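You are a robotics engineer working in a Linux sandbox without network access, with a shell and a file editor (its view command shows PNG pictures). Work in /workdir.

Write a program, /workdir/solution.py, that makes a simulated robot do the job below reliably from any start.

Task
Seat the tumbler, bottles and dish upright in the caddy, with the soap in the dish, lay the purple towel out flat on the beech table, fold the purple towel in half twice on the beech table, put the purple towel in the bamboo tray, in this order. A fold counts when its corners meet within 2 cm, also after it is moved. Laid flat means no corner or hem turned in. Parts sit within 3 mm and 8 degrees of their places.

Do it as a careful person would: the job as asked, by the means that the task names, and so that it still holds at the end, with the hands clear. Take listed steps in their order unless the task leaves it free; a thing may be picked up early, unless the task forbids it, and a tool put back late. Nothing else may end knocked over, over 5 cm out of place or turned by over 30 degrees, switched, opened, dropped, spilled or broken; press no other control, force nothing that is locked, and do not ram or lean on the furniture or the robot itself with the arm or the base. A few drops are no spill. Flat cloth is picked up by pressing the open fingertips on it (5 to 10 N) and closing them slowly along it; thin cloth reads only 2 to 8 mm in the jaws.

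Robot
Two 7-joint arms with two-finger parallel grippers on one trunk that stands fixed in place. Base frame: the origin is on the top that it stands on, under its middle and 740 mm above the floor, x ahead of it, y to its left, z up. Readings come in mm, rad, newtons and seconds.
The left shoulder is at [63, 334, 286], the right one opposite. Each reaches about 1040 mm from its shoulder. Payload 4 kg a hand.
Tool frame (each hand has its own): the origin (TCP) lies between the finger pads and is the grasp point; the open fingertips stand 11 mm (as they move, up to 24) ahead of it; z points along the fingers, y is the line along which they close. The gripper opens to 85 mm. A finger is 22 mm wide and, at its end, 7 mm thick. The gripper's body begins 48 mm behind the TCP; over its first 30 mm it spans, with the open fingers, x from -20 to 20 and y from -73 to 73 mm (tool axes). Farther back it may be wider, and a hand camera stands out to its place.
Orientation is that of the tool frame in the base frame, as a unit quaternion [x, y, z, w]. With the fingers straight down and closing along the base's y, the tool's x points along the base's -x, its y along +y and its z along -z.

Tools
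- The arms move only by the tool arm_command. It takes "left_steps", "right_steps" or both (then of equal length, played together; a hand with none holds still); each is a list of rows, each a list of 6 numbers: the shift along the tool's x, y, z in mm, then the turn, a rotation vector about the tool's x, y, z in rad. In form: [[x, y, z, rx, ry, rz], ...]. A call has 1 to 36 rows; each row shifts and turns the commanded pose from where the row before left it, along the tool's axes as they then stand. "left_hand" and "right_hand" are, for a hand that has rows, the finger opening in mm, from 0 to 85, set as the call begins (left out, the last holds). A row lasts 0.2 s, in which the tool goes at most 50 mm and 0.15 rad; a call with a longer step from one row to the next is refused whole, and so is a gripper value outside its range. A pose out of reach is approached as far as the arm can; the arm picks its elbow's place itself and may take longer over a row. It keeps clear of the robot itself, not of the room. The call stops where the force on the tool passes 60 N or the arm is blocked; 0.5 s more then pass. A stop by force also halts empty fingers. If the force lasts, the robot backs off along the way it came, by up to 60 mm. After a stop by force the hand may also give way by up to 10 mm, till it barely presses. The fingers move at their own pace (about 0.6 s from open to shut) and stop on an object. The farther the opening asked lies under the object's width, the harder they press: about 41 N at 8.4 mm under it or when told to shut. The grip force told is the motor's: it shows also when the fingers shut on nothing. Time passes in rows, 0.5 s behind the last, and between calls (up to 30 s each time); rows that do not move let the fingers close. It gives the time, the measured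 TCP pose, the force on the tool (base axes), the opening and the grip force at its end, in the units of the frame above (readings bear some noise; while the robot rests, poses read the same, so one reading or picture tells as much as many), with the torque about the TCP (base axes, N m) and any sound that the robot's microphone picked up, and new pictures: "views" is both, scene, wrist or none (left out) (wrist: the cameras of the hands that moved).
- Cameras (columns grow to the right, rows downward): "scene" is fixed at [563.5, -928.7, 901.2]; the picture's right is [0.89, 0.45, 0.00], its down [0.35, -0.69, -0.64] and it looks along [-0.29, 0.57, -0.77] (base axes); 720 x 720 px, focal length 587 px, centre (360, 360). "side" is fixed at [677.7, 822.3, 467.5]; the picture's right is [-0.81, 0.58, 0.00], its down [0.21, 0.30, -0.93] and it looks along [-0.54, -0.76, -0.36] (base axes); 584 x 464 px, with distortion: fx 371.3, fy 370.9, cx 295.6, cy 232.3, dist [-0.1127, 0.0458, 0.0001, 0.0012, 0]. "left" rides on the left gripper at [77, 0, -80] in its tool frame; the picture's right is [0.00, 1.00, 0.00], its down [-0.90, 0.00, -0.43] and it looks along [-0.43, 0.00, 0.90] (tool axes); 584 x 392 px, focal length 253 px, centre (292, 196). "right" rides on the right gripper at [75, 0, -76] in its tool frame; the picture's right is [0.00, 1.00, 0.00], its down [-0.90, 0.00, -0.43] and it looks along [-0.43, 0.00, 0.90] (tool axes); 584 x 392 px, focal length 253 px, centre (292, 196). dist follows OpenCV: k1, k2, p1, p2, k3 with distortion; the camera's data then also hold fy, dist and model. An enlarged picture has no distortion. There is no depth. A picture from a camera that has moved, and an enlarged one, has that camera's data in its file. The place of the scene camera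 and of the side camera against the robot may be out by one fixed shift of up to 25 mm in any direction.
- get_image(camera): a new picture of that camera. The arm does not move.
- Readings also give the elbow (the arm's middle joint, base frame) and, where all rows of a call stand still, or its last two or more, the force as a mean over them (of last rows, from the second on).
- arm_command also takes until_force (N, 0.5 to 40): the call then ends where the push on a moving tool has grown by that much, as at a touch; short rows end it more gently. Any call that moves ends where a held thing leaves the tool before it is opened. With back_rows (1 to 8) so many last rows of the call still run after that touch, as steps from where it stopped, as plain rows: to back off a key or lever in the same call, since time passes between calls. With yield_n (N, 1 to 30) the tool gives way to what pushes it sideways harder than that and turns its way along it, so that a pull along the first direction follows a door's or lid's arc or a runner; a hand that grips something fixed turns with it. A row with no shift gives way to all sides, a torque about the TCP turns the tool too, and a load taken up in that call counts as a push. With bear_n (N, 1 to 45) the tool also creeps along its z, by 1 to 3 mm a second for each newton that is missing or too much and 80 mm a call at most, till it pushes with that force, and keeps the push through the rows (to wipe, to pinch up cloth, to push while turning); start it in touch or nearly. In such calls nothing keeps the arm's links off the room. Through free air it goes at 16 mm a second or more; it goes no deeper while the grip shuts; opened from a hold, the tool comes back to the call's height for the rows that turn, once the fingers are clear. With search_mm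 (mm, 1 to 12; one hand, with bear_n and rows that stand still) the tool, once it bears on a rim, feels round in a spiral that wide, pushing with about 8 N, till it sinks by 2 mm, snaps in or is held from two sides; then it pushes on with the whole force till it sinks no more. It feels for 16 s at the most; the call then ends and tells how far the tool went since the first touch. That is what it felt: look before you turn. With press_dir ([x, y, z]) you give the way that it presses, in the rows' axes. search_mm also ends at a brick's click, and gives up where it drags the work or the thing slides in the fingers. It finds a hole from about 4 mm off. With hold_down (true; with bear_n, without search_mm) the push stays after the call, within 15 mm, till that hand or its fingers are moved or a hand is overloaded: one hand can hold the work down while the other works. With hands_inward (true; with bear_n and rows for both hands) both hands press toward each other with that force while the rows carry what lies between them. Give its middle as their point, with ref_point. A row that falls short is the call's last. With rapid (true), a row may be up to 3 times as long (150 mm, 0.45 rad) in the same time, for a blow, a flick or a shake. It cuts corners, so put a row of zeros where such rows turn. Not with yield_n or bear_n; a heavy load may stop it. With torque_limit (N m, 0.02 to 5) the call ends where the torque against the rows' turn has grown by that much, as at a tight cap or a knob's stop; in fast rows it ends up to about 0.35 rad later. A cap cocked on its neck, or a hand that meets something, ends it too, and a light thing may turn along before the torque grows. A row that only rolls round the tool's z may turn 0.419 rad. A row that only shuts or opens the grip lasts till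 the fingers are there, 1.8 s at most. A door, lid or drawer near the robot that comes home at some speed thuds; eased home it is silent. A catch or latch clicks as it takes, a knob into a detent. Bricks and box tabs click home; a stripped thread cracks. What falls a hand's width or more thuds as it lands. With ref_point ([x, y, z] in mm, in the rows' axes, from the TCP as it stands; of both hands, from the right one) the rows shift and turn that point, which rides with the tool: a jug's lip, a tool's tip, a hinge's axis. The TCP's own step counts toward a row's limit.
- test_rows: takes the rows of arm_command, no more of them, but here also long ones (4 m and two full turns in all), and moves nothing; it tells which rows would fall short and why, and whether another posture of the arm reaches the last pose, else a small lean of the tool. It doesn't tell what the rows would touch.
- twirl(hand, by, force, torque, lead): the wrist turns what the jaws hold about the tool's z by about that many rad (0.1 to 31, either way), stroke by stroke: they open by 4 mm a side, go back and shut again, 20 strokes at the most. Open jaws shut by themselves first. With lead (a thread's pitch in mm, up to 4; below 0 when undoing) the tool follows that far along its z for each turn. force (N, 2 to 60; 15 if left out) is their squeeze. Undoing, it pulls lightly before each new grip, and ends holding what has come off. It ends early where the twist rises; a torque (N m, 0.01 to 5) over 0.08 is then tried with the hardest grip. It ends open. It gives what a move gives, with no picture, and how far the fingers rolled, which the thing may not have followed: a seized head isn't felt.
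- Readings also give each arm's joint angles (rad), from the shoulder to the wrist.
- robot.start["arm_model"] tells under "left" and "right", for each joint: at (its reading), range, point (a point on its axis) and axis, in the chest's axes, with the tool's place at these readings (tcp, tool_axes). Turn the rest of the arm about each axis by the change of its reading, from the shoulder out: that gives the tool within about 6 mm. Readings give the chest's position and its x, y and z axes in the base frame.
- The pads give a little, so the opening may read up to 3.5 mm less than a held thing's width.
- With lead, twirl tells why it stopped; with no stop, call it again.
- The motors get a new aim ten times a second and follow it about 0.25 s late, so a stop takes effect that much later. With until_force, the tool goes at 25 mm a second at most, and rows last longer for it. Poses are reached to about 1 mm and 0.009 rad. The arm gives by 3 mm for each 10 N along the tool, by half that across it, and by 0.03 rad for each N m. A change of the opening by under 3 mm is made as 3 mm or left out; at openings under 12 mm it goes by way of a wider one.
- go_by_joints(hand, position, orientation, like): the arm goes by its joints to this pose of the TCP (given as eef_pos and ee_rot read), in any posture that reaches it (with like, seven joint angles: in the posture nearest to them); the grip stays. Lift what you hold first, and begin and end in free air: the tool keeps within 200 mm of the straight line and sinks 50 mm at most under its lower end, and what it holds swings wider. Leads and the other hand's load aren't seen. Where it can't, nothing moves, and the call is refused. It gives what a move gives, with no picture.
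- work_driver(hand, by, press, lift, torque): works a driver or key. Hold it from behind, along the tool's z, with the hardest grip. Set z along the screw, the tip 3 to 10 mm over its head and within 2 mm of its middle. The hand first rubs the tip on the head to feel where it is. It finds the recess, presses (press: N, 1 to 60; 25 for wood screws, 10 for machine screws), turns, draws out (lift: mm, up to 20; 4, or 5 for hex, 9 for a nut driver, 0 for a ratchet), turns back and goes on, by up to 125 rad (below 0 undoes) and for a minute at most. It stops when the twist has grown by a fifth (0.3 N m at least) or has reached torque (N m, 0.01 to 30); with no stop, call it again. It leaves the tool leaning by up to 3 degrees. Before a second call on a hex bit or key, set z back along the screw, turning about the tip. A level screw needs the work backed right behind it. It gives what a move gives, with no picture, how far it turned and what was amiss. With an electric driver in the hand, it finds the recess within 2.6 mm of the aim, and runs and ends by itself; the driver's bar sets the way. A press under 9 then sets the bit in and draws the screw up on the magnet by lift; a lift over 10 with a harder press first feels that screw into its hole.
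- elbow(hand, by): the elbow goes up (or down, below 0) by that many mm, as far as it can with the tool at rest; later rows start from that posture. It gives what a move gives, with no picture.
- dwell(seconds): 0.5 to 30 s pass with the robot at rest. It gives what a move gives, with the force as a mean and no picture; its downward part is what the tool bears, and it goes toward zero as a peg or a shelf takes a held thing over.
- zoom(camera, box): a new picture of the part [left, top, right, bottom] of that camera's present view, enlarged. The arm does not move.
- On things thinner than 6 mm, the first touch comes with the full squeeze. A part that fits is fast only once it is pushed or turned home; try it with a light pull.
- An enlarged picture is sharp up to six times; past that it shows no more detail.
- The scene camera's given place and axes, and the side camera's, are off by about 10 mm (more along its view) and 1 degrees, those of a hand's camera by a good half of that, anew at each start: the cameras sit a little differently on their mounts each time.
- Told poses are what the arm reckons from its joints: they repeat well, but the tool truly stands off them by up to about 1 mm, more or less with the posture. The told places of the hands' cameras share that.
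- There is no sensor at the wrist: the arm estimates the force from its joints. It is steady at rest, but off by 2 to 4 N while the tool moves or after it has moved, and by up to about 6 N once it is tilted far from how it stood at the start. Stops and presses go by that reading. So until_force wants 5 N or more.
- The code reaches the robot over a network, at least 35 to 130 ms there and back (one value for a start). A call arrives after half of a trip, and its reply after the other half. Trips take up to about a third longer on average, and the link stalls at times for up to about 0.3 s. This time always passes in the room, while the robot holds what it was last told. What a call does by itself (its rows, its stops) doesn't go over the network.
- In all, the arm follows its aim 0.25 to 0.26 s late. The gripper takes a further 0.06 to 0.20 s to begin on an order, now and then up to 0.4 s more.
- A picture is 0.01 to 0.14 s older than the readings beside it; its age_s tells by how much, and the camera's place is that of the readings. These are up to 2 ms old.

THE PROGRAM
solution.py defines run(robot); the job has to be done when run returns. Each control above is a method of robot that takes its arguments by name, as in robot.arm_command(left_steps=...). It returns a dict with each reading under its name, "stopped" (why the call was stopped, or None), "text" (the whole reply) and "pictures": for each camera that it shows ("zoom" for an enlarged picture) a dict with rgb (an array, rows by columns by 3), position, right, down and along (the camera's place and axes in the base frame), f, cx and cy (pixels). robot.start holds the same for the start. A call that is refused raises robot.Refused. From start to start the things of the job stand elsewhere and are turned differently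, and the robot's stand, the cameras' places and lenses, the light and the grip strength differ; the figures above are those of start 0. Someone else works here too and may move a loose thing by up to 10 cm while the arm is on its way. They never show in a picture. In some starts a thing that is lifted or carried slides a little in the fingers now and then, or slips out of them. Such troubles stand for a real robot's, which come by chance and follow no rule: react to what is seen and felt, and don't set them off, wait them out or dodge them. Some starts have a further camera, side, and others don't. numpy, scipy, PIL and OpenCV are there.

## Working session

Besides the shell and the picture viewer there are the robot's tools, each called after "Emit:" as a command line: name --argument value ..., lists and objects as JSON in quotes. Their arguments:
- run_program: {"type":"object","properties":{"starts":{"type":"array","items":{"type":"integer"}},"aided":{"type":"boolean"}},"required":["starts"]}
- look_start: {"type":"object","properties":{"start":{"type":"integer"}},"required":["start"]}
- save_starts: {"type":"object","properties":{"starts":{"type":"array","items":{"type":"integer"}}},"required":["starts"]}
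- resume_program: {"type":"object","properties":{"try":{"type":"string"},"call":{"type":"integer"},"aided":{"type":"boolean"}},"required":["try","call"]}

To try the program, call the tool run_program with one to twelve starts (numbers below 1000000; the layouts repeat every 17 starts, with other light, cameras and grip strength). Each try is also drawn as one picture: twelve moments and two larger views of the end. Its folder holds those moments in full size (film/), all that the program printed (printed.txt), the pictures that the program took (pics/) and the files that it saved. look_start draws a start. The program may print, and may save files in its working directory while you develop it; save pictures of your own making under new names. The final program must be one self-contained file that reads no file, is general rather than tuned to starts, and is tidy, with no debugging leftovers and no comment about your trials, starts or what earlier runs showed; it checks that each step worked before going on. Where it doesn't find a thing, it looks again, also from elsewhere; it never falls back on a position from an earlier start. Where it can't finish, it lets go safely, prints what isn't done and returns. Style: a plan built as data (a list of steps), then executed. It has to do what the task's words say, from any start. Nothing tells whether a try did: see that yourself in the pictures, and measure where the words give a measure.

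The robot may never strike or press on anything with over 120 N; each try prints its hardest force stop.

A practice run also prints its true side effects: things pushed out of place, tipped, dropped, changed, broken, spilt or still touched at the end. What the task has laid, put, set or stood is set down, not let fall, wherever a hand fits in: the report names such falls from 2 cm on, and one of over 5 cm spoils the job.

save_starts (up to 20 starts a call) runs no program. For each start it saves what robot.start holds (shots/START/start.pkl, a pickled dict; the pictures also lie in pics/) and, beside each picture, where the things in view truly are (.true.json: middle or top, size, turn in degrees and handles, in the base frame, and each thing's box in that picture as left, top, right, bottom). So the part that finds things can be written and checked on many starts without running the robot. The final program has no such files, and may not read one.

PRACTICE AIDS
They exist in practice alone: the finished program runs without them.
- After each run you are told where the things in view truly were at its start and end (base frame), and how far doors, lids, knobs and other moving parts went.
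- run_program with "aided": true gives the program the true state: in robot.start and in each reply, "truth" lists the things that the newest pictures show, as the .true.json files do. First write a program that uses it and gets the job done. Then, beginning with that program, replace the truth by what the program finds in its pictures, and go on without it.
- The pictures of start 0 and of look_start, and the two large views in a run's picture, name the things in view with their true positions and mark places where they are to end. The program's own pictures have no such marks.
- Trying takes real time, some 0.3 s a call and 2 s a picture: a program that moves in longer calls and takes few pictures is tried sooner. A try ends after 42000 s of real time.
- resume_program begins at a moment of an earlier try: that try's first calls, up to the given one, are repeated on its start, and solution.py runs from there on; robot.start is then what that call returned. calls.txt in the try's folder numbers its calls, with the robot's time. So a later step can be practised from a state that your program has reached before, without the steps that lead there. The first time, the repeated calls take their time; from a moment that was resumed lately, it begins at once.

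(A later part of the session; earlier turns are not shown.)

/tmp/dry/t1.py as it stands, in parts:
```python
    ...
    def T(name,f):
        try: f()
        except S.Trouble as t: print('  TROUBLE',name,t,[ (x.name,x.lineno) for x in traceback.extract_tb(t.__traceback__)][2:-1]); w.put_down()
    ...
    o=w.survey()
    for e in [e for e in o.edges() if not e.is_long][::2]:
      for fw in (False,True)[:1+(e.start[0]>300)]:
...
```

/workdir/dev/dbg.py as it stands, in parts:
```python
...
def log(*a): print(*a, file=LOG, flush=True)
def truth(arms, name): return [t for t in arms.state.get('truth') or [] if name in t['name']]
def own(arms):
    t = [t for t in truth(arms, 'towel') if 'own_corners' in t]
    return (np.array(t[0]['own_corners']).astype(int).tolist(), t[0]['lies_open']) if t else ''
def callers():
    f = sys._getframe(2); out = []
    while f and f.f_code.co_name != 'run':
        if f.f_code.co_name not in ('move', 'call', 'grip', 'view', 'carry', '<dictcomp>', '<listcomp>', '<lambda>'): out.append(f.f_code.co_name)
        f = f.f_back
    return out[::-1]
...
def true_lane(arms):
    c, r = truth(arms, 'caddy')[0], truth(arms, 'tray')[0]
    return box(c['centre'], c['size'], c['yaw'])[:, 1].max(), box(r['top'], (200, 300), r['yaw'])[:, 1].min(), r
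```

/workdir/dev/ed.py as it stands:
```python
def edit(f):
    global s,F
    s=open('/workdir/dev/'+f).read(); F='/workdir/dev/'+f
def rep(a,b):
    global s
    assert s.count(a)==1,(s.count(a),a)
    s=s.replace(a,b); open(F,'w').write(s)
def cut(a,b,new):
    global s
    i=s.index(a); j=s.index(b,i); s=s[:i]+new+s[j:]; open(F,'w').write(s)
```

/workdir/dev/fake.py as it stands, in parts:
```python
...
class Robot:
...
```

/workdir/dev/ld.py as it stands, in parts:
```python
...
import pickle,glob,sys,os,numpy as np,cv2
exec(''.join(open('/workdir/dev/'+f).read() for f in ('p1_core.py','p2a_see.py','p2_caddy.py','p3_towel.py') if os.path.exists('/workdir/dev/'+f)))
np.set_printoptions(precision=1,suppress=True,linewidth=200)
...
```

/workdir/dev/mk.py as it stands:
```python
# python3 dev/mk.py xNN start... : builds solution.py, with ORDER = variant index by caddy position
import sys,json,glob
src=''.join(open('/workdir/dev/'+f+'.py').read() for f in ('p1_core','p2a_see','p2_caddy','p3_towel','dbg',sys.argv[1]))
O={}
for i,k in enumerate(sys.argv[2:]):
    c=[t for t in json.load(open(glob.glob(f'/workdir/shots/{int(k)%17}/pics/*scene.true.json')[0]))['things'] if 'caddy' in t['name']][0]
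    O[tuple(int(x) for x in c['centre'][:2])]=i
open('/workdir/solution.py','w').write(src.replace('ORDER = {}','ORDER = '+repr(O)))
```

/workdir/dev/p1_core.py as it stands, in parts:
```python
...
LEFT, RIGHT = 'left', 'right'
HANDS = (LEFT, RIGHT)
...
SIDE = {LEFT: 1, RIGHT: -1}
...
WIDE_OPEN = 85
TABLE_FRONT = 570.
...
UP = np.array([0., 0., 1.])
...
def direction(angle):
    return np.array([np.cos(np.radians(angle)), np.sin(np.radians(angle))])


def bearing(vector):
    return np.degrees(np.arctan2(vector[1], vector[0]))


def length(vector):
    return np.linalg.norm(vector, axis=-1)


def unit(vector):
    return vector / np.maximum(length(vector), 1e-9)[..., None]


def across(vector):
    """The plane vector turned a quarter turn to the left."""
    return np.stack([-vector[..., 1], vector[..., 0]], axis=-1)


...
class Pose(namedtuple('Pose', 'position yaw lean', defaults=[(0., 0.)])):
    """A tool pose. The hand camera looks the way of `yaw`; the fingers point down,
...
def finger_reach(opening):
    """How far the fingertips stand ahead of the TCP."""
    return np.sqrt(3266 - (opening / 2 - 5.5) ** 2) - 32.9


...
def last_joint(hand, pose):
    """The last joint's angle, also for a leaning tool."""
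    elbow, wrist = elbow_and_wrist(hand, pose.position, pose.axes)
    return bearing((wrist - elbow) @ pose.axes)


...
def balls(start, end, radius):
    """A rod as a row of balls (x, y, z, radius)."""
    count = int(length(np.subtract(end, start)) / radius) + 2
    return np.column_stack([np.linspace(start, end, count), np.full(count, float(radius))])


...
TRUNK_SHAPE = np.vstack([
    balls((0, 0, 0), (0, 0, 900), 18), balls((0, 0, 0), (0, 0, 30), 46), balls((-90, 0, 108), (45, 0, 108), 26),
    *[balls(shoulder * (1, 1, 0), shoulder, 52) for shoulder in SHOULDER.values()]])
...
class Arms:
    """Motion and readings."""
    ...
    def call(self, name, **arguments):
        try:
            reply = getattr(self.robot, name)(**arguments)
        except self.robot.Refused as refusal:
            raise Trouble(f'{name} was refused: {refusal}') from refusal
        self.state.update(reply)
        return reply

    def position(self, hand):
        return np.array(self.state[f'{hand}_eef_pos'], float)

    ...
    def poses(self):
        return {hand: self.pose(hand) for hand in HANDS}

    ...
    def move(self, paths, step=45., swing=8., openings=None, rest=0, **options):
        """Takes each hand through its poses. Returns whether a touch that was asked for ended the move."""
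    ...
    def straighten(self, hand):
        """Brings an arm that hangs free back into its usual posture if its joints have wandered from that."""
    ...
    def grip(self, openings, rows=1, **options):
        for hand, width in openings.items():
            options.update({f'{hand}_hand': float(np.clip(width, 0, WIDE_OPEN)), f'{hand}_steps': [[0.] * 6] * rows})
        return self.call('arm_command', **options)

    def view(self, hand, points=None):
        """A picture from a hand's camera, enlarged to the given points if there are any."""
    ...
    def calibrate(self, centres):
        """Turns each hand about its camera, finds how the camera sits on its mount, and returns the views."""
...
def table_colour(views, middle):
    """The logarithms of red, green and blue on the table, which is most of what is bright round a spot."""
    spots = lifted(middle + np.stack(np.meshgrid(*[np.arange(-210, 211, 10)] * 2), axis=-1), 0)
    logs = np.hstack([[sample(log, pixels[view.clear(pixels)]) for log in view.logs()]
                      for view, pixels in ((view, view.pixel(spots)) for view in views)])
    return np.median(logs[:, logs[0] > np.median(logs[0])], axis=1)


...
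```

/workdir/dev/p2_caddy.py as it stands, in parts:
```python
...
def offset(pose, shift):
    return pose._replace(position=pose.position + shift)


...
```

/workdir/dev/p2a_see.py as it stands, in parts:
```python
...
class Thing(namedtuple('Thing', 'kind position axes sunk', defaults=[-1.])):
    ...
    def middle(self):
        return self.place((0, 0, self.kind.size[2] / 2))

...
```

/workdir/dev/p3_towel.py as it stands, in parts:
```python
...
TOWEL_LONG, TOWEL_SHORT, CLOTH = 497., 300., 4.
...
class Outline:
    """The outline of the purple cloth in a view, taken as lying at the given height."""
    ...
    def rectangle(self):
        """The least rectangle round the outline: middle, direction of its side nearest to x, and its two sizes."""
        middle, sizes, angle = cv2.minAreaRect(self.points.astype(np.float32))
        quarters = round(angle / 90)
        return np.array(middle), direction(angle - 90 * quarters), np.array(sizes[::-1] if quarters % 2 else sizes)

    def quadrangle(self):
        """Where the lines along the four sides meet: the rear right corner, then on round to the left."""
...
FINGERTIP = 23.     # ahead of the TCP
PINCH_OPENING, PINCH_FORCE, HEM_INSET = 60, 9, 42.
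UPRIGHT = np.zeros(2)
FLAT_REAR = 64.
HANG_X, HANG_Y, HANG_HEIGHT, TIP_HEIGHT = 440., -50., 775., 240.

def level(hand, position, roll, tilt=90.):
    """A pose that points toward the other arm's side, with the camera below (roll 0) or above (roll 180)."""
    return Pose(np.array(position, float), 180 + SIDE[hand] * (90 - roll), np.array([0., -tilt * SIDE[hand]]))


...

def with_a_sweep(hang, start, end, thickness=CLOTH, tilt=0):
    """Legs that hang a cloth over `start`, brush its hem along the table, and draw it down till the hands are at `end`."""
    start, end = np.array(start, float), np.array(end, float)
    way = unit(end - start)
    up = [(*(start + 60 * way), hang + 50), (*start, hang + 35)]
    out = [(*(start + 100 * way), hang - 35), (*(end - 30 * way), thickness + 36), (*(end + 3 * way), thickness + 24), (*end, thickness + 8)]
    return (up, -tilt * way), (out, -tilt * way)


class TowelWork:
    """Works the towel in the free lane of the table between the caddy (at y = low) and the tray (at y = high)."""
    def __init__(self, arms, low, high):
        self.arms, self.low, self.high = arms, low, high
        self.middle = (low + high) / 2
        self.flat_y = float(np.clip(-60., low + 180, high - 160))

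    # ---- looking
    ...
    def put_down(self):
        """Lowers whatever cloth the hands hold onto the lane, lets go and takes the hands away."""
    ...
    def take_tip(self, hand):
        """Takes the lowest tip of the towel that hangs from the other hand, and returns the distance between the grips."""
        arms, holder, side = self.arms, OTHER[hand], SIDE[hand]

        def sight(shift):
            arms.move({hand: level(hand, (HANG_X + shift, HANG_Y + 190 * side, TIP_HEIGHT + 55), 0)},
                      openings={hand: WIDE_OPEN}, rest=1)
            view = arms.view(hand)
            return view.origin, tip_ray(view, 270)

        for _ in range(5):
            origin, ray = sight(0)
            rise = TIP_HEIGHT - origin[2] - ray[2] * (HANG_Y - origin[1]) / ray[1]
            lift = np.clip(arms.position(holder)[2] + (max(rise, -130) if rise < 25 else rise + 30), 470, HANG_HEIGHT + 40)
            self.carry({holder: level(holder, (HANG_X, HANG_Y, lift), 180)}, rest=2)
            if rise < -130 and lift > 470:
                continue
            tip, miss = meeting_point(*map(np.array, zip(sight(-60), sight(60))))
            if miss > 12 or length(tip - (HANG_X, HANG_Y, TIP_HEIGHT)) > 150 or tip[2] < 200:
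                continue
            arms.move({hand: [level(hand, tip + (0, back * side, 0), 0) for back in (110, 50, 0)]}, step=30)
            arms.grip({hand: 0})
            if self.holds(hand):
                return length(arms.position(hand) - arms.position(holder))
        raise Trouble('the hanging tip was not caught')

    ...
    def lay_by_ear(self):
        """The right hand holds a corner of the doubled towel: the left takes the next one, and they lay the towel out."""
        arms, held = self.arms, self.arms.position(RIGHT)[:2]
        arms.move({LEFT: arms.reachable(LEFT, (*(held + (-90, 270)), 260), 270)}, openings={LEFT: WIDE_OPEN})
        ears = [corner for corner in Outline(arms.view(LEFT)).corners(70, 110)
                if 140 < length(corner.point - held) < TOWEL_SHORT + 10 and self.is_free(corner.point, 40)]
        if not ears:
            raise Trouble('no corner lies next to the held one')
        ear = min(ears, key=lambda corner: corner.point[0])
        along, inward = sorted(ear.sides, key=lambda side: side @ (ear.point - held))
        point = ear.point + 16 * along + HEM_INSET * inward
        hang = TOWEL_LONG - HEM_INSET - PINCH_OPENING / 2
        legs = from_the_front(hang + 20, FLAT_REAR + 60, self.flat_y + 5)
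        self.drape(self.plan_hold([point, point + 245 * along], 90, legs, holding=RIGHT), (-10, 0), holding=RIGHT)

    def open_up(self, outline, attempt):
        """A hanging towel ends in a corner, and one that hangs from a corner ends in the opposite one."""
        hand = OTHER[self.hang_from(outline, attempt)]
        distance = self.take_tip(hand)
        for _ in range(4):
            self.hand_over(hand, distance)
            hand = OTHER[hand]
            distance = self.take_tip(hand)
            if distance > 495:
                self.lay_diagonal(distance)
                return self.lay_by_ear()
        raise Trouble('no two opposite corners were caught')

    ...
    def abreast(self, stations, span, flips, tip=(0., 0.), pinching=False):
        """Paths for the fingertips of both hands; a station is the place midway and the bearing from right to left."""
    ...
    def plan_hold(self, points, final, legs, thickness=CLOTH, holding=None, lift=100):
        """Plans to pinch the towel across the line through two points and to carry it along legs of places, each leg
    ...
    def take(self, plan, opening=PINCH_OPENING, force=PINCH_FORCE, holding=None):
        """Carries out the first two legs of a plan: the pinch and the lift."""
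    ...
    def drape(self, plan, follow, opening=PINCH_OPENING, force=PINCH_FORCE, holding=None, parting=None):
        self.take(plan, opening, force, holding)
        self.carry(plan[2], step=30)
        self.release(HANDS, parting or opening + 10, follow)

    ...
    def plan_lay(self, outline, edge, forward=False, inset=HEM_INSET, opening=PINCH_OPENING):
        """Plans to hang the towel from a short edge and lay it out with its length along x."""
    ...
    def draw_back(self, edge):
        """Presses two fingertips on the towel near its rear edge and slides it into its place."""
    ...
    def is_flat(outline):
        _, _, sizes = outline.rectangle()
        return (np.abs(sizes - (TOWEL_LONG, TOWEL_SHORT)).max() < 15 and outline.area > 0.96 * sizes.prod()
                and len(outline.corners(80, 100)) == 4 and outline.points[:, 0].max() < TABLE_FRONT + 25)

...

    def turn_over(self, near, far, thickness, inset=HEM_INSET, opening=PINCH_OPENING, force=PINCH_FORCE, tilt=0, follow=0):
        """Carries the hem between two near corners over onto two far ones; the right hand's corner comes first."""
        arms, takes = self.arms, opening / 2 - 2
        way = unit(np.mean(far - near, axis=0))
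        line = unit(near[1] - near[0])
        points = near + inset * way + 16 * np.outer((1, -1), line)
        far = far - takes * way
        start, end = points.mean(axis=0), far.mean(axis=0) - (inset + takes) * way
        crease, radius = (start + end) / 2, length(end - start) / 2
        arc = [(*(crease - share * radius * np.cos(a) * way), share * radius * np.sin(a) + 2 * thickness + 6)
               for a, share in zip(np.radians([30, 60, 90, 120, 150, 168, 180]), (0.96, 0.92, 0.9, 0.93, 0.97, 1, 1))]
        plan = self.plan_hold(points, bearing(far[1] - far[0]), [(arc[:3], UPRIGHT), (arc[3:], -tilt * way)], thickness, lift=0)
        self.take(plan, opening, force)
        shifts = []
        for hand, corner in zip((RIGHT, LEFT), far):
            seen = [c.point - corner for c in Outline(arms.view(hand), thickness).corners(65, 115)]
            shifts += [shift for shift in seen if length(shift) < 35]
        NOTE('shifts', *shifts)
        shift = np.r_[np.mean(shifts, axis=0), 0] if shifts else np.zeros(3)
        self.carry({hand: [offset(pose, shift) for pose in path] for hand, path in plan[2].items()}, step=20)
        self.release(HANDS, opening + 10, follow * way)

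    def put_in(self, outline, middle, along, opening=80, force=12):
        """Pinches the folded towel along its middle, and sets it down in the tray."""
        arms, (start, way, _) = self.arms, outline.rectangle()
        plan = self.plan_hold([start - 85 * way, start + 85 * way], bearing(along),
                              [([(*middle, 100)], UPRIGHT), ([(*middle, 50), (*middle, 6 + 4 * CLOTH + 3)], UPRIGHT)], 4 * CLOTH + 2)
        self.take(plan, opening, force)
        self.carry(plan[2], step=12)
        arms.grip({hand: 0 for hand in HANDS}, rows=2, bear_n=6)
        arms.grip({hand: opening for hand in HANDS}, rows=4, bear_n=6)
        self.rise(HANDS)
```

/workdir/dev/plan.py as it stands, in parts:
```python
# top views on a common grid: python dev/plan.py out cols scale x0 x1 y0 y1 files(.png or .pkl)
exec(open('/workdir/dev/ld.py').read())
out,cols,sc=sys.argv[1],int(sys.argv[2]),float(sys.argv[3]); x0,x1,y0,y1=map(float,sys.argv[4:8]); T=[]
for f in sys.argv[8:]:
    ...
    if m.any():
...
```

View /tmp/a.png

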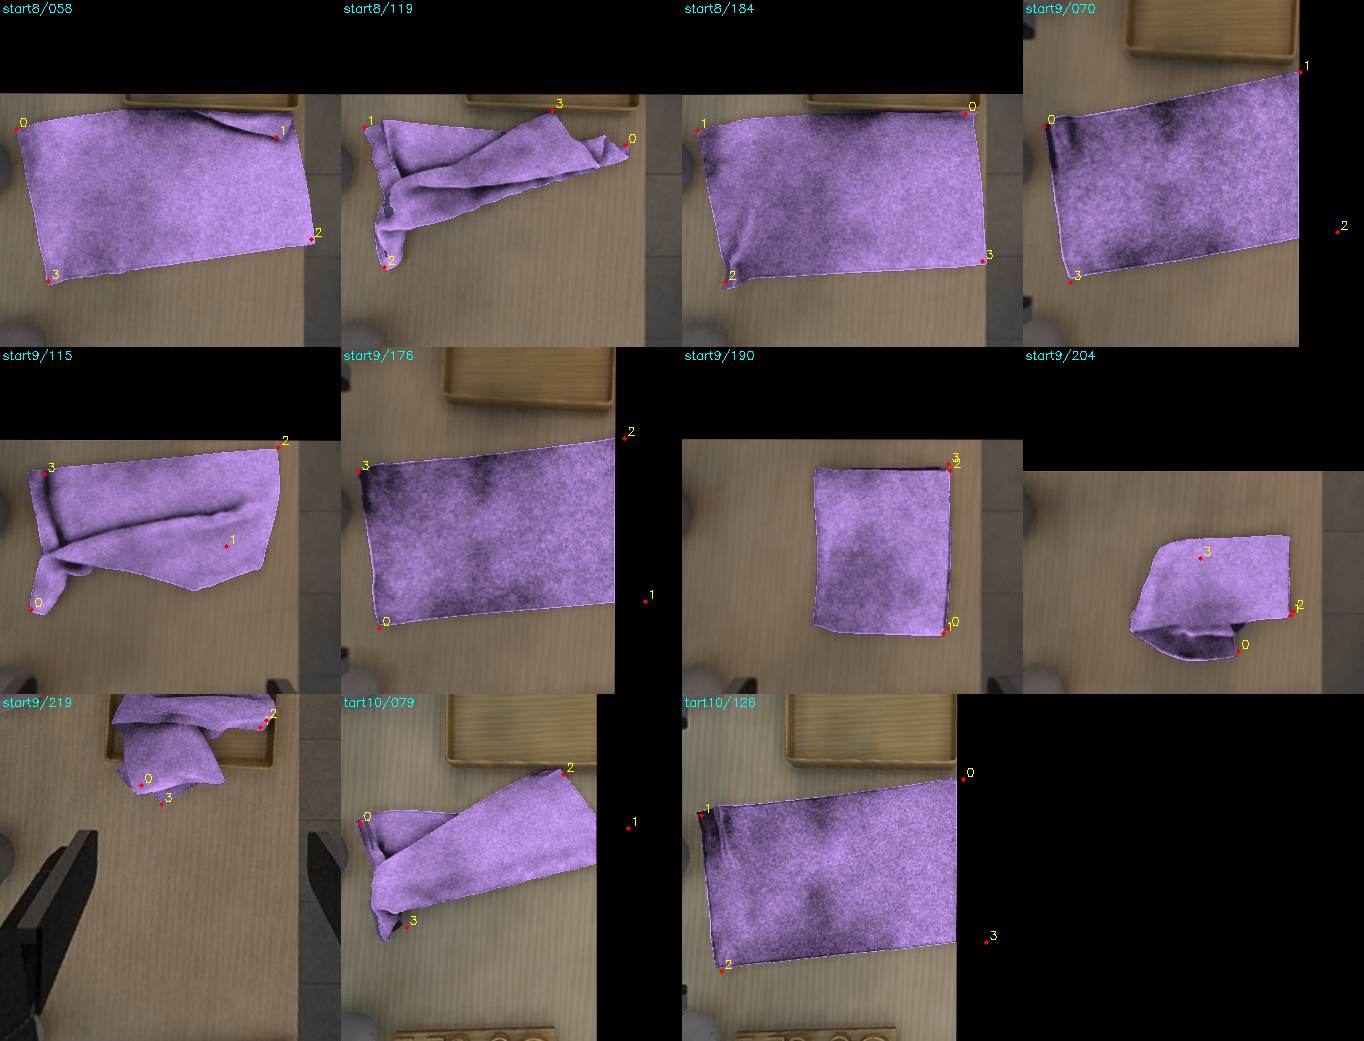

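```bash
cd /workdir; grep -vE 'PIC|calibrate|survey|park' runs/018_start11/log.txt | sed -n '3,42p' | cut -c1-160 | sed 's/take_tip_//; s/open_up_//'; for s in 6 7 8 9 10 11; do ls runs/018_start$s/*lay_by_ear.png; done | tr '\n' ' '
```

```text
EDGES []
017_hang_from_pinch t43 R[411, -93, 35]w60.5F1 ([[412,-122,3],[247,-200,3],[180,-143,14],[434,-62,4]],0.25)  
018_hang_from_pinch t44 R[411, -93, 29]w60.5F2 ([[414,-123,2],[247,-200,3],[181,-143,14],[434,-62,4]],0.25)  
019_hang_from_pinch t47 R[413, -94, 29]w10.1F10 ([[414,-100,1],[248,-200,3],[182,-143,14],[439,-91,2]],0.23)  
020_hang_from t54 R[437, -52, 771]w9.1F3 ([[410,-33,531],[379,-49,270],[543,5,404],[425,-22,796]],0.12)  
021_sight t58 L[441, 141, 295]w85.2F7 ([[410,-30,530],[381,-40,270],[544,21,404],[425,-22,796]],0.12)  
023_take_tip t60 R[440, -50, 714]w9.1F4 ([[411,-28,475],[383,-37,213],[546,21,348],[427,-19,740]],0.13)  
024_sight t61 L[379, 140, 295]w85.2F7 ([[410,-27,475],[383,-39,214],[543,14,347],[427,-19,740]],0.12)  
026_sight t62 L[500, 139, 295]w85.2F6 ([[411,-28,475],[384,-40,214],[543,22,347],[427,-19,740]],0.12)  
028_take_tip t65 L[387, -36, 236]w85.2F6 ([[415,-29,474],[378,-45,214],[550,28,350],[427,-19,740]],0.12)  
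029_take_tip t67 L[387, -36, 236]w2.9F7 ([[412,-29,475],[385,-50,215],[546,16,348],[427,-19,740]],0.12)  
TIP 482.134317384689
030_hand_over t72 L[440, -50, 774]w2.9F7 R[440, -243, 461]w8.4F2 ([[462,-134,534],[439,-64,792],[377,-109,546],[454,-222,422]],0.13)  
031_hand_over t74 R[440, -243, 461]w85.2F3 ([[372,-181,316],[439,-63,792],[426,-51,526],[498,34,215]],0.16)  
032_hand_over t75 R[440, -290, 478]w85.2F2 ([[463,-66,306],[439,-64,792],[400,-42,529],[400,-82,199]],0.13)  
033_sight t77 R[440, -240, 294]w85.2F5 ([[523,-116,313],[438,-63,792],[348,-16,539],[439,-62,198]],0.13)  
035_take_tip t78 L[440, -51, 794]w2.9F6 ([[518,-90,331],[439,-65,812],[390,-50,550],[452,-65,217]],0.13)  
036_sight t79 R[380, -240, 294]w85.2F5 ([[504,-56,330],[439,-65,812],[401,-64,551],[447,-57,216]],0.12)  
038_sight t81 R[500, -239, 295]w85.2F3 ([[511,-68,331],[439,-65,812],[402,-70,553],[446,-63,216]],0.12)  
040_take_tip t84 R[435, -73, 237]w85.2F3 ([[511,-87,330],[439,-65,812],[389,-54,551],[442,-48,217]],0.13)  
041_take_tip t85 R[436, -74, 238]w0.0F2 ([[511,-117,331],[439,-65,812],[398,-69,552],[469,-44,219]],0.13)  
042_sight t86 R[439, -240, 295]w85.2F2 ([[504,-56,330],[439,-65,812],[395,-59,551],[427,-50,217]],0.13)  
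044_take_tip t88 L[440, -50, 794]w2.9F6 ([[512,-73,330],[439,-64,812],[393,-56,552],[435,-59,217]],0.13)  
045_sight t89 R[380, -240, 296]w85.2F3 ([[510,-86,330],[439,-64,812],[394,-64,553],[448,-57,216]],0.13)  
047_sight t91 R[501, -239, 295]w85.2F3 ([[501,-60,330],[439,-64,812],[393,-53,551],[426,-56,217]],0.12)  
049_take_tip t93 R[432, -97, 237]w85.2F4 ([[504,-67,330],[439,-64,812],[393,-56,552],[432,-57,217]],0.13)  
050_take_tip t95 R[432, -97, 237]w0.0F4 ([[507,-74,330],[439,-64,812],[394,-58,552],[437,-59,217]],0.13)  
051_sight t96 R[440, -241, 295]w85.2F2 ([[507,-81,330],[439,-64,812],[397,-63,552],[443,-58,216]],0.12)  
053_take_tip t98 L[440, -50, 795]w2.9F6 ([[506,-72,331],[439,-64,813],[394,-60,553],[437,-57,217]],0.12)  
054_sight t99 R[380, -241, 295]w85.2F3 ([[507,-76,331],[439,-64,813],[395,-60,553],[440,-57,217]],0.13)  
056_sight t100 R[500, -239, 295]w85.2F3 ([[506,-76,331],[439,-63,813],[396,-60,553],[439,-57,217]],0.13)  
058_take_tip t103 R[431, -56, 240]w85.2F4 ([[513,-110,332],[439,-64,813],[395,-64,553],[441,-36,220]],0.13)  
059_raise_elbow t104 R[431, -57, 240]w85.2F4 ([[510,-83,331],[439,-64,813],[401,-65,553],[441,-40,220]],0.12)  
060_take_tip t106 R[431, -57, 240]w0.0F4 ([[515,-89,332],[439,-64,813],[398,-68,554],[432,-23,221]],0.13)  
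061_sight t108 R[440, -239, 296]w85.2F3 ([[524,-98,333],[439,-64,813],[403,-69,554],[447,-84,219]],0.13)  
063_take_tip t109 L[440, -51, 794]w2.9F7 ([[497,-53,329],[439,-65,811],[391,-53,551],[423,-63,216]],0.12)  
064_sight t110 R[380, -240, 295]w85.2F5 ([[497,-85,328],[439,-65,811],[399,-57,550],[445,-57,216]],0.13)  
066_sight t112 R[500, -239, 294]w85.2F2 ([[511,-79,330],[439,-65,812],[393,-61,552],[432,-61,217]],0.13)  
068_take_tip t114 R[431, -77, 237]w85.2F3 ([[506,-90,329],[439,-65,812],[395,-65,552],[440,-51,217]],0.12)  
069_take_tip t116 R[431, -77, 236]w0.0F3 ([[506,-137,332],[439,-65,811],[409,-75,553],[484,-58,220]],0.13)  
runs/018_start6/049_open_up_lay_by_ear.png runs/018_start7/049_open_up_lay_by_ear.png runs/018_start8/049_open_up_lay_by_ear.png runs/018_start8/110_open_up_lay_by_ear.png runs/018_start8/175_open_up_lay_by_ear.png runs/018_start9/059_open_up_lay_by_ear.png runs/018_start9/106_open_up_lay_by_ear.png runs/018_start9/165_open_up_lay_by_ear.png runs/018_start10/068_open_up_lay_by_ear.png runs/018_start10/115_open_up_lay_by_ear.png runs/018_start11/125_open_up_lay_by_ear.png runs/018_start11/169_open_up_lay_by_ear.png 
```

```bash
cd /workdir; python3 dev/plan.py /tmp/a.png 5 0.55 160 660 -340 280 $(for s in 6 7 8 9 10 11; do ls runs/018_start$s/*lay_by_ear.png; done)
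```

```text
(no output)
```

View /tmp/a.png

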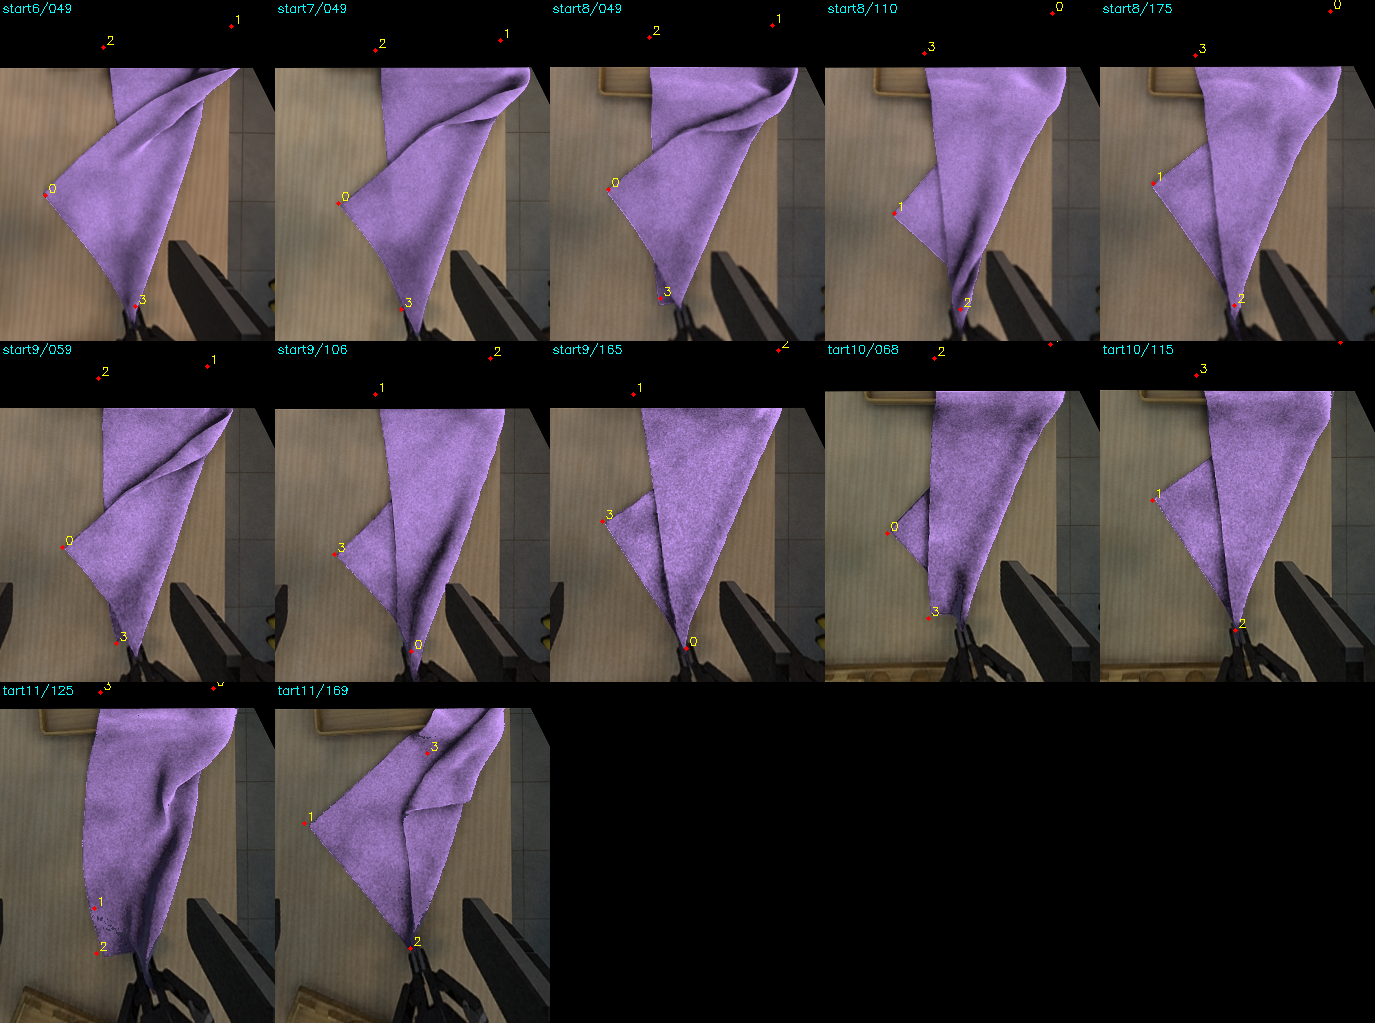

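```bash
cd /workdir; grep -n "def offset" -A3 dev/p2*.py; cp dev/p3_towel.py dev/old/p3_towel_018.py; python3 - <<'E'
exec(open('/workdir/dev/ed.py').read()); edit('p3_towel.py')
cut("def level(hand", "def with_a_sweep", '''def level(hand, position, roll, tilt=90., swing=0.):
    """A pose that points toward the other arm's side, with the camera below (roll 0) or above (roll 180)."""
    return Pose(np.array(position, float), 180 + swing + SIDE[hand] * (90 - roll), tilt * direction(swing - 90 * SIDE[hand]))


def from_the_front(hang, x, y, thickness=CLOTH):
    """Legs that hang a cloth down before the table and draw it over the front edge till the hands are at (x, y)."""
    up = [(TABLE_FRONT - 30, y, hang + 45)] + 4 * [(TABLE_FRONT + 55, y, hang + 45)] + [(TABLE_FRONT + 55, y, hang - 50)]
    out = [(TABLE_FRONT + 40 - hang + slope * share * hang, y, share * hang) for share, slope in ((0.7, 0.85), (0.47, 0.7), (0.24, 0.6))]
    return (up, UPRIGHT), (out + [(x + 50, y, thickness + 36), (x - 3, y, thickness + 24), (x, y, thickness + 8)], UPRIGHT)


''')
rep("""        for _ in range(5):
            origin, ray = sight(0)
""", """        for swing in (0, 0, 35, 35, -35, -35):
            if swing:
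                self.carry({holder: level(holder, arms.position(holder), 180, swing=swing)}, rest=8)
            origin, ray = sight(0)
""")
rep("self.carry({holder: level(holder, (HANG_X, HANG_Y, lift), 180)}, rest=2)", "self.carry({holder: level(holder, (HANG_X, HANG_Y, lift), 180, swing=swing)}, rest=2)")
rep("zip(sight(-60), sight(60))", "zip(sight(-80), sight(80))")
rep("for back in (110, 50, 0)]", "for back in (110, 50, -5)]")
cut("        hang = TOWEL_LONG - HEM_INSET - PINCH_OPENING / 2\n", "    def open_up", '''        hang = TOWEL_LONG - 50
        plan = self.plan_hold([point, point + 248 * along], 90, from_the_front(hang, FLAT_REAR + 43, self.flat_y), holding=RIGHT)
        for leg, hand in product((plan or [])[1:], HANDS):     # the pinch lies farther down the towel than the other grip
            slopes = [np.arcsin(min(pose.position[2] / hang, 1)) for pose in leg[hand]]
            leg[hand] = [offset(pose, 18 * SIDE[hand] * np.array([np.cos(slope), 0, -np.sin(slope)]))
                         for pose, slope in zip(leg[hand], slopes)]
        self.drape(plan, (-10, 0), holding=RIGHT)

''')
cut("    def turn_over", "    def put_in", '''    def fold_lengthwise(self, outline):
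        """Lifts the towel by its middle, so that it hangs doubled, and lays it down with the fold at the rear."""
        corners, hang = outline.quadrangle(), TOWEL_LONG / 2 - PINCH_OPENING / 2
        right, left = (corners[0] + corners[1]) / 2, (corners[2] + corners[3]) / 2
        points = [right + 16 * unit(left - right), left - 16 * unit(left - right)]
        self.drape(self.plan_hold(points, 90, from_the_front(hang, 305, self.fold_y), lift=hang + 35), (-25, 0))

    def turn_over(self, near, far, thickness, inset, opening, force, brush):
        """Carries the edge between two near corners over onto two far ones, and brushes open the hem that the pinch
        has turned up; the right hand's corner comes first."""
        arms, takes = self.arms, opening / 2 - 2
        way = unit(np.mean(far - near, axis=0))
        line = unit(near[1] - near[0])
        points = near + inset * way + np.outer((28, -16), line)
        far = far - takes * way
        start, end = points.mean(axis=0), (far + points - near).mean(axis=0) - (2 * inset + takes) * way
        crease, radius = (start + end) / 2, length(end - start) / 2
        arc = [(*(crease - share * radius * np.cos(a) * way), share * radius * np.sin(a) + rise)
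               for a, share, rise in zip(np.radians([30, 60, 90, 120, 150, 180]), (0.96, 0.92, 0.9, 0.93, 0.97, 1),
                                         np.linspace(thickness + 8, 3 * thickness + 10, 6))]
        plan = self.plan_hold(points, bearing(far[1] - far[0]), [(arc[:3], UPRIGHT), (arc[3:], UPRIGHT)], thickness, lift=0)
        self.take(plan, opening, force)
        shifts = []
        for hand, corner in zip((RIGHT, LEFT), far):
            seen = [c.point - corner for c in Outline(arms.view(hand), thickness).corners(65, 115)]
            shifts += [shift for shift in seen if length(shift) < 35]
        NOTE('shifts', *shifts, 'far', *far, 'end', end)
        shift = np.r_[np.mean(shifts, axis=0), 0] if shifts else np.zeros(3)
        self.carry({hand: [offset(pose, shift) for pose in path] for hand, path in plan[2].items()}, step=20)
        arms.grip({hand: WIDE_OPEN for hand in HANDS}, rows=3)
        LOOK(arms)
        sink = arc[-1][2] + FINGERTIP - finger_reach(WIDE_OPEN) - brush
        arms.move({hand: [offset(arms.pose(hand), (*(ahead * way), -sink)) for ahead in (0, WIDE_OPEN / 2 + inset + takes)]
                   for hand in HANDS}, step=12)
        LOOK(arms)
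        self.rise(HANDS)

''')
rep("""        self.flat_y = float(np.clip(-60., low + 180, high - 160))
""", """        self.flat_y = float(np.clip(-60., low + 180, high - 165))
        self.fold_y = float(min(max(-60., low + 205), high - 225))
""")
E
cat > dev/x19.py <<'E'

def NOTE(*a): log('   #', *a)
def scene(arms): arms.call('get_image', camera='scene')
def side(arms):
    try: arms.call('get_image', camera='side')
    except Trouble: pass
def LOOK(arms): side(arms); arms.view(LEFT)
def flatten(w, k, limit=130):
    arms = w.arms; opens = 0; lays = 0
    for attempt in range(10):
        try:
            o = w.survey()
            log('RECT', o.rectangle(), int(o.area), [(c.point.round().tolist(), round(c.angle)) for c in o.corners(60, 120)], own(arms))
            if w.is_flat(o): return o
            edges = [e for e in o.edges() if not e.is_long] if o.area > 90000 else []
            log('EDGES', [(e.start.round().tolist(), e.end.round().tolist(), e.whole, round(length(e.end - e.start))) for e in edges])
            out = lambda e: -across(unit(e.end - e.start))[0]
            rear = [e for e in edges if e.whole and out(e) < -0.9]
            if rear and o.points[:, 0].max() > TABLE_FRONT + 5 and (rear[0].start + rear[0].end)[0] / 2 > FLAT_REAR + 20:
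                print('drag', end=' '); w.draw_back(rear[0]); continue
            plans = [(2 * e.whole + length(e.end - e.start) / 1000 + 1.2 * out(e), w.plan_lay(o, e, True)) for e in edges] if lays < 2 else []
            plans = [p for p in plans if p[1]]
            if plans:
                lays += 1; print('forward', end=' '); w.drape(max(plans, key=lambda p: p[0])[1], (30, 0))
            elif arms.state['time'] > limit - 60: return None
            else:
                opens += 1; lays = 0; print('open', end=' ')
                w.open_up(o, opens - 1)
        except Trouble as t:
            log('TROUBLE', t); print('trouble', str(t)[:50], end=' '); scene(arms); w.put_down()
    return None
_carry = TowelWork.carry
def carry(self, paths, **k):
    _carry(self, paths, **k)
    if {'turn_over', 'put_in'} & set(callers()): side(self.arms)
TowelWork.carry = carry
_tt = TowelWork.take_tip
def take_tip(self, hand):
    d = _tt(self, hand); log('TIP', round(d)); return d
TowelWork.take_tip = take_tip
def gaps(arms):
    c = np.array(own(arms)[0], float); return {f'{i}{j}': int(length(c[i, :2] - c[j, :2])) for i in range(4) for j in range(i)}
FOLD2 = [(47, 70, 10, 22), (28, 80, 10, 22), (47, 80, 10, 25), (30, 72, 10, 25), (47, 70, 10, 25), (35, 85, 12, 22)]
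def folds(w, o, tray, k):
    arms = w.arms
    w.fold_lengthwise(o)
    o = w.survey(8, (400, w.fold_y)); log('FOLD1', o.rectangle(), own(arms), gaps(arms)); print('\nfold1', gaps(arms))
    q = o.quadrangle()
    w.turn_over(q[[0, 1]], q[[3, 2]], 2 * CLOTH, *FOLD2[k]); y = q[3, 1] - 110
    o = w.survey(16, (o.middle[0], y)); log('FOLD2', o.rectangle(), own(arms), gaps(arms)); print('fold2', gaps(arms))
    if max(gaps(arms).values() or [0]) > 45: return
    tc = np.array(tray['top'][:2]); ta = direction(tray['yaw'] - 90); ta = ta * np.sign(ta[0])
    w.put_in(o, tc, ta, 80, 12)
    o = w.survey(22, tc); log('TRAY', o.rectangle(), tc, own(arms), gaps(arms)); print('tray', gaps(arms))
def setup(robot):
    arms = Arms(robot); low, high, tray = true_lane(arms); w = TowelWork(arms, low, high)
    cd = truth(arms, 'caddy')[0]; ax = direction(cd['yaw'] + 90)
    arms.obstacles = np.vstack([TRUNK_SHAPE] + [balls((*(cd['centre'][:2] - 110 * ax), z), (*(cd['centre'][:2] + 110 * ax), z), 42) for z in (20, 70)])
    return arms, w, tray, cd
ORDER = {}
def run(robot):
    arms, w, tray, cd = setup(robot); k = ORDER.get(tuple(int(x) for x in cd['centre'][:2]), 0); log('K', k, w.low, w.high)
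    try:
        for h in HANDS: arms.straighten(h)
        arms.calibrate({RIGHT: np.array([350, -480, 380.]), LEFT: np.array([380, 60, 380.])})
        log('FIX', {h: l.fix.tolist() for h, l in arms.lenses.items()}, {h: c.tolist() for h, c in arms.table_colour.items()})
        o = flatten(w, k)
        if o is None: print('not flat'); return
        print('flat at', round(arms.state['time']), end=' ')
        folds(w, o, tray, k)
    except Exception as t:
        log('TROUBLE', traceback.format_exc()); print('failed', str(t)[:80]); scene(arms)
E
cd /tmp/dry; python3 - <<'E'
s=open('t1.py').read()
i=s.index("    for e in [e for e in o.edges()")
s=s[:i]+'''    e=max([e for e in o.edges() if not e.is_long],key=lambda e:e.start[0]+e.end[0])
    T('forward',lambda:w.drape(w.plan_lay(o,e,True),(0,0)))
    r.size=(490,300); r.mid=(380,w.flat_y); o2=w.survey(); e=min(o2.edges(),key=lambda e:e.start[0]+e.end[0]); T('drag',lambda:w.draw_back(e))
    sv=w.survey; S.gaps=lambda a:{}
    seq=iter([((250,300),(400,w.fold_y)),((250,150),(400,w.fold_y+40)),((250,150),tray['top'][:2])])
    def survey(*a): r.size,r.mid=next(seq); return sv(*a)
    w.survey=survey; r.size=(494,300); r.mid=(284,w.flat_y)
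    T('folds',lambda:S.folds(w,o,tray,k%6))
'''
open('t1.py','w').write('import warnings; warnings.simplefilter("ignore")\n'+s)
E
cd /workdir; python3 dev/mk.py x19 12 13 14 15 16 4; cd /tmp/dry; python3 t1.py $(seq 0 16) 2>&1 | tail -40
```

```text
dev/p2_caddy.py:43:def offset(pose, shift):
dev/p2_caddy.py-44-    return pose._replace(position=pose.position + shift)
dev/p2_caddy.py-45-
dev/p2_caddy.py-46-
== start 0 -287 145 True
  TROUBLE open the hands cannot take this hold [('open_up', 1536), ('lbe', 18), ('lay_by_ear', 1524), ('drape', 1594)]
== start 1 -328 150 True
  TROUBLE open the hands cannot take this hold [('open_up', 1536), ('lbe', 18), ('lay_by_ear', 1524), ('drape', 1594)]
== start 2 -329 151 True
  TROUBLE open the hands cannot take this hold [('open_up', 1536), ('lbe', 18), ('lay_by_ear', 1524), ('drape', 1594)]
== start 3 -284 151 True
  TROUBLE open the hands cannot take this hold [('open_up', 1536), ('lbe', 18), ('lay_by_ear', 1524), ('drape', 1594)]
== start 4 -423 60 True
  ELBOW right (-131, [114.0, -214.0, 484.0]) ['drape', 'take']
  TROUBLE folds the hands cannot take this hold [('folds', 1780), ('turn_over', 1672)]
== start 5 -339 163 True
  TROUBLE open the hands cannot take this hold [('open_up', 1536), ('lbe', 18), ('lay_by_ear', 1524), ('drape', 1594)]
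== start 6 -349 151 True
  TROUBLE open the hands cannot take this hold [('open_up', 1536), ('lbe', 18), ('lay_by_ear', 1524), ('drape', 1594)]
== start 7 -374 156 True
  TROUBLE open the hands cannot take this hold [('open_up', 1536), ('lbe', 18), ('lay_by_ear', 1524), ('drape', 1594)]
== start 8 -425 97 True
  TROUBLE open the hands cannot take this hold [('open_up', 1536), ('lbe', 18), ('lay_by_ear', 1524), ('drape', 1594)]
== start 9 -348 176 True
  TROUBLE open the hands cannot take this hold [('open_up', 1536), ('lbe', 18), ('lay_by_ear', 1524), ('drape', 1594)]
== start 10 -310 155 True
  TROUBLE open the hands cannot take this hold [('open_up', 1536), ('lbe', 18), ('lay_by_ear', 1524), ('drape', 1594)]
== start 11 -266 183 True
  TROUBLE open the hands cannot take this hold [('open_up', 1536), ('lbe', 18), ('lay_by_ear', 1524), ('drape', 1594)]
== start 12 -335 162 True
  TROUBLE open the hands cannot take this hold [('open_up', 1536), ('lbe', 18), ('lay_by_ear', 1524), ('drape', 1594)]
== start 13 -378 185 True
  TROUBLE open the hands cannot take this hold [('open_up', 1536), ('lbe', 18), ('lay_by_ear', 1524), ('drape', 1594)]
== start 14 -318 147 True
  TROUBLE open the hands cannot take this hold [('open_up', 1536), ('lbe', 18), ('lay_by_ear', 1524), ('drape', 1594)]
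== start 15 -364 156 True
  TROUBLE open the hands cannot take this hold [('open_up', 1536), ('lbe', 18), ('lay_by_ear', 1524), ('drape', 1594)]
== start 16 -324 150 True
  TROUBLE open the hands cannot take this hold [('open_up', 1536), ('lbe', 18), ('lay_by_ear', 1524), ('drape', 1594)]
```

```bash
cd /workdir; python3 - <<'E'
exec(open('/workdir/dev/ed.py').read()); edit('p3_towel.py')
cut("        plan = self.plan_hold([point, point + 248", "        self.drape(plan, (-10", '''        plan = self.plan_hold([point, point + 250 * along], 82, from_the_front(hang, FLAT_REAR + 45, self.flat_y), holding=RIGHT)
        for leg, hand in product((plan or [])[1:], HANDS):     # the pinch lies farther down the towel than the other grip
            leg[hand] = [offset(pose, -20 * SIDE[hand] * min(pose.position[2] / hang, 1) * UP) for pose in leg[hand]]
''')
E
python3 dev/mk.py x19 12 13 14 15 16 4; cd /tmp/dry; python3 t1.py $(seq 0 16) 2>&1 | tail -40
```

```text
== start 0 -287 145 True
  TROUBLE open the hands cannot take this hold [('open_up', 1534), ('lbe', 18), ('lay_by_ear', 1522), ('drape', 1592)]
== start 1 -328 150 True
  TROUBLE open the hands cannot take this hold [('open_up', 1534), ('lbe', 18), ('lay_by_ear', 1522), ('drape', 1592)]
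== start 2 -329 151 True
  TROUBLE open the hands cannot take this hold [('open_up', 1534), ('lbe', 18), ('lay_by_ear', 1522), ('drape', 1592)]
== start 3 -284 151 True
  TROUBLE open the hands cannot take this hold [('open_up', 1534), ('lbe', 18), ('lay_by_ear', 1522), ('drape', 1592)]
== start 4 -423 60 True
  TROUBLE open the hands cannot take this hold [('open_up', 1534), ('lbe', 18), ('lay_by_ear', 1522), ('drape', 1592)]
  ELBOW right (-132, [114.0, -214.0, 484.0]) ['drape', 'take']
  TROUBLE folds the hands cannot take this hold [('folds', 1778), ('turn_over', 1670)]
== start 5 -339 163 True
  TROUBLE open the hands cannot take this hold [('open_up', 1534), ('lbe', 18), ('lay_by_ear', 1522), ('drape', 1592)]
== start 6 -349 151 True
  TROUBLE open the hands cannot take this hold [('open_up', 1534), ('lbe', 18), ('lay_by_ear', 1522), ('drape', 1592)]
== start 7 -374 156 True
  TROUBLE open the hands cannot take this hold [('open_up', 1534), ('lbe', 18), ('lay_by_ear', 1522), ('drape', 1592)]
== start 8 -425 97 True
  TROUBLE open the hands cannot take this hold [('open_up', 1534), ('lbe', 18), ('lay_by_ear', 1522), ('drape', 1592)]
== start 9 -348 176 True
  TROUBLE open the hands cannot take this hold [('open_up', 1534), ('lbe', 18), ('lay_by_ear', 1522), ('drape', 1592)]
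== start 10 -310 155 True
  TROUBLE open the hands cannot take this hold [('open_up', 1534), ('lbe', 18), ('lay_by_ear', 1522), ('drape', 1592)]
== start 11 -266 183 True
  TROUBLE open the hands cannot take this hold [('open_up', 1534), ('lbe', 18), ('lay_by_ear', 1522), ('drape', 1592)]
== start 12 -335 162 True
  TROUBLE open the hands cannot take this hold [('open_up', 1534), ('lbe', 18), ('lay_by_ear', 1522), ('drape', 1592)]
== start 13 -378 185 True
  TROUBLE open the hands cannot take this hold [('open_up', 1534), ('lbe', 18), ('lay_by_ear', 1522), ('drape', 1592)]
== start 14 -318 147 True
  TROUBLE open the hands cannot take this hold [('open_up', 1534), ('lbe', 18), ('lay_by_ear', 1522), ('drape', 1592)]
== start 15 -364 156 True
  TROUBLE open the hands cannot take this hold [('open_up', 1534), ('lbe', 18), ('lay_by_ear', 1522), ('drape', 1592)]
== start 16 -324 150 True
  TROUBLE open the hands cannot take this hold [('open_up', 1534), ('lbe', 18), ('lay_by_ear', 1522), ('drape', 1592)]
```

```bash
cd /tmp/dry; cat > /tmp/d1.py <<'E'
import warnings; warnings.simplefilter("ignore")
import sys; sys.path[:0]=['/workdir','/workdir/dev']
import fake, solution as S, numpy as np
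r=fake.Robot(int(sys.argv[1])); arms,w,tray,cd=S.setup(r)
for fx in (109,118,124,130):
 for final in (82,90):
  legs=S.from_the_front(447,fx,w.flat_y)
  out=[]
  for fl in ({'left':a,'right':b} for a in (0,180) for b in (0,180)):
    bad=[];poses={h:[] for h in S.HANDS}
    for p in legs[0][0]+legs[1][0]:
        try:
            q=w.abreast([(np.array(p[:2]),p[2],final)],247,fl)
            for h in S.HANDS: poses[h]+=q[h]
        except S.Trouble as t: bad.append((np.round(p).tolist(),str(t)[:10]))
    print(fx,final,fl,bad[:2],[np.round(poses[h][-1].lean).tolist() for h in S.HANDS],[int(np.abs(np.unwrap([S.last_joint(h,p) for p in poses[h]],period=360)).max()) for h in S.HANDS])
E
python3 /tmp/d1.py 6 | cut -c1-200
```

```text
109 82 {'left': 0, 'right': 0} [] [[0.0, 0.0], [-4.0, -21.0]] [73, 176]
109 82 {'left': 0, 'right': 180} [] [[-4.0, -1.0], [-5.0, -19.0]] [73, 66]
109 82 {'left': 180, 'right': 0} [] [[0.0, 0.0], [-4.0, -21.0]] [158, 176]
109 82 {'left': 180, 'right': 180} [] [[0.0, 0.0], [-4.0, -21.0]] [158, 66]
109 90 {'left': 0, 'right': 0} [] [[0.0, 0.0], [-7.0, -20.0]] [64, 162]
109 90 {'left': 0, 'right': 180} [] [[0.0, 0.0], [-7.0, -20.0]] [64, 75]
109 90 {'left': 180, 'right': 0} [] [[0.0, 0.0], [-7.0, -20.0]] [170, 162]
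109 90 {'left': 180, 'right': 180} [] [[0.0, 0.0], [-7.0, -20.0]] [170, 75]
118 82 {'left': 0, 'right': 0} [] [[0.0, 0.0], [-6.0, -20.0]] [73, 173]
118 82 {'left': 0, 'right': 180} [] [[-3.0, -4.0], [-7.0, -19.0]] [73, 66]
118 82 {'left': 180, 'right': 0} [] [[0.0, 0.0], [-6.0, -20.0]] [156, 173]
118 82 {'left': 180, 'right': 180} [] [[0.0, 0.0], [-6.0, -20.0]] [156, 66]
118 90 {'left': 0, 'right': 0} [] [[0.0, 0.0], [-8.0, -20.0]] [64, 159]
118 90 {'left': 0, 'right': 180} [] [[0.0, 0.0], [-8.0, -20.0]] [64, 75]
118 90 {'left': 180, 'right': 0} [] [[0.0, 0.0], [-8.0, -20.0]] [168, 159]
118 90 {'left': 180, 'right': 180} [] [[0.0, 0.0], [-8.0, -20.0]] [168, 75]
124 82 {'left': 0, 'right': 0} [] [[0.0, 0.0], [-6.0, -20.0]] [73, 171]
124 82 {'left': 0, 'right': 180} [] [[-2.0, -2.0], [-7.0, -18.0]] [73, 66]
124 82 {'left': 180, 'right': 0} [] [[0.0, 0.0], [-6.0, -20.0]] [155, 171]
124 82 {'left': 180, 'right': 180} [] [[0.0, 0.0], [-6.0, -20.0]] [155, 66]
124 90 {'left': 0, 'right': 0} [] [[0.0, 0.0], [-7.0, -16.0]] [64, 157]
124 90 {'left': 0, 'right': 180} [] [[0.0, 0.0], [-7.0, -16.0]] [64, 75]
124 90 {'left': 180, 'right': 0} [] [[0.0, 0.0], [-7.0, -16.0]] [167, 157]
124 90 {'left': 180, 'right': 180} [] [[0.0, 0.0], [-7.0, -16.0]] [167, 75]
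130 82 {'left': 0, 'right': 0} [] [[0.0, 0.0], [-7.0, -20.0]] [73, 169]
130 82 {'left': 0, 'right': 180} [] [[-2.0, -2.0], [-7.0, -18.0]] [73, 66]
130 82 {'left': 180, 'right': 0} [] [[0.0, 0.0], [-7.0, -20.0]] [154, 169]
130 82 {'left': 180, 'right': 180} [] [[0.0, 0.0], [-7.0, -20.0]] [154, 66]
130 90 {'left': 0, 'right': 0} [] [[0.0, 0.0], [-8.0, -16.0]] [64, 155]
130 90 {'left': 0, 'right': 180} [] [[0.0, 0.0], [-8.0, -16.0]] [64, 75]
130 90 {'left': 180, 'right': 0} [] [[0.0, 0.0], [-8.0, -16.0]] [165, 155]
130 90 {'left': 180, 'right': 180} [] [[0.0, 0.0], [-8.0, -16.0]] [165, 75]
```

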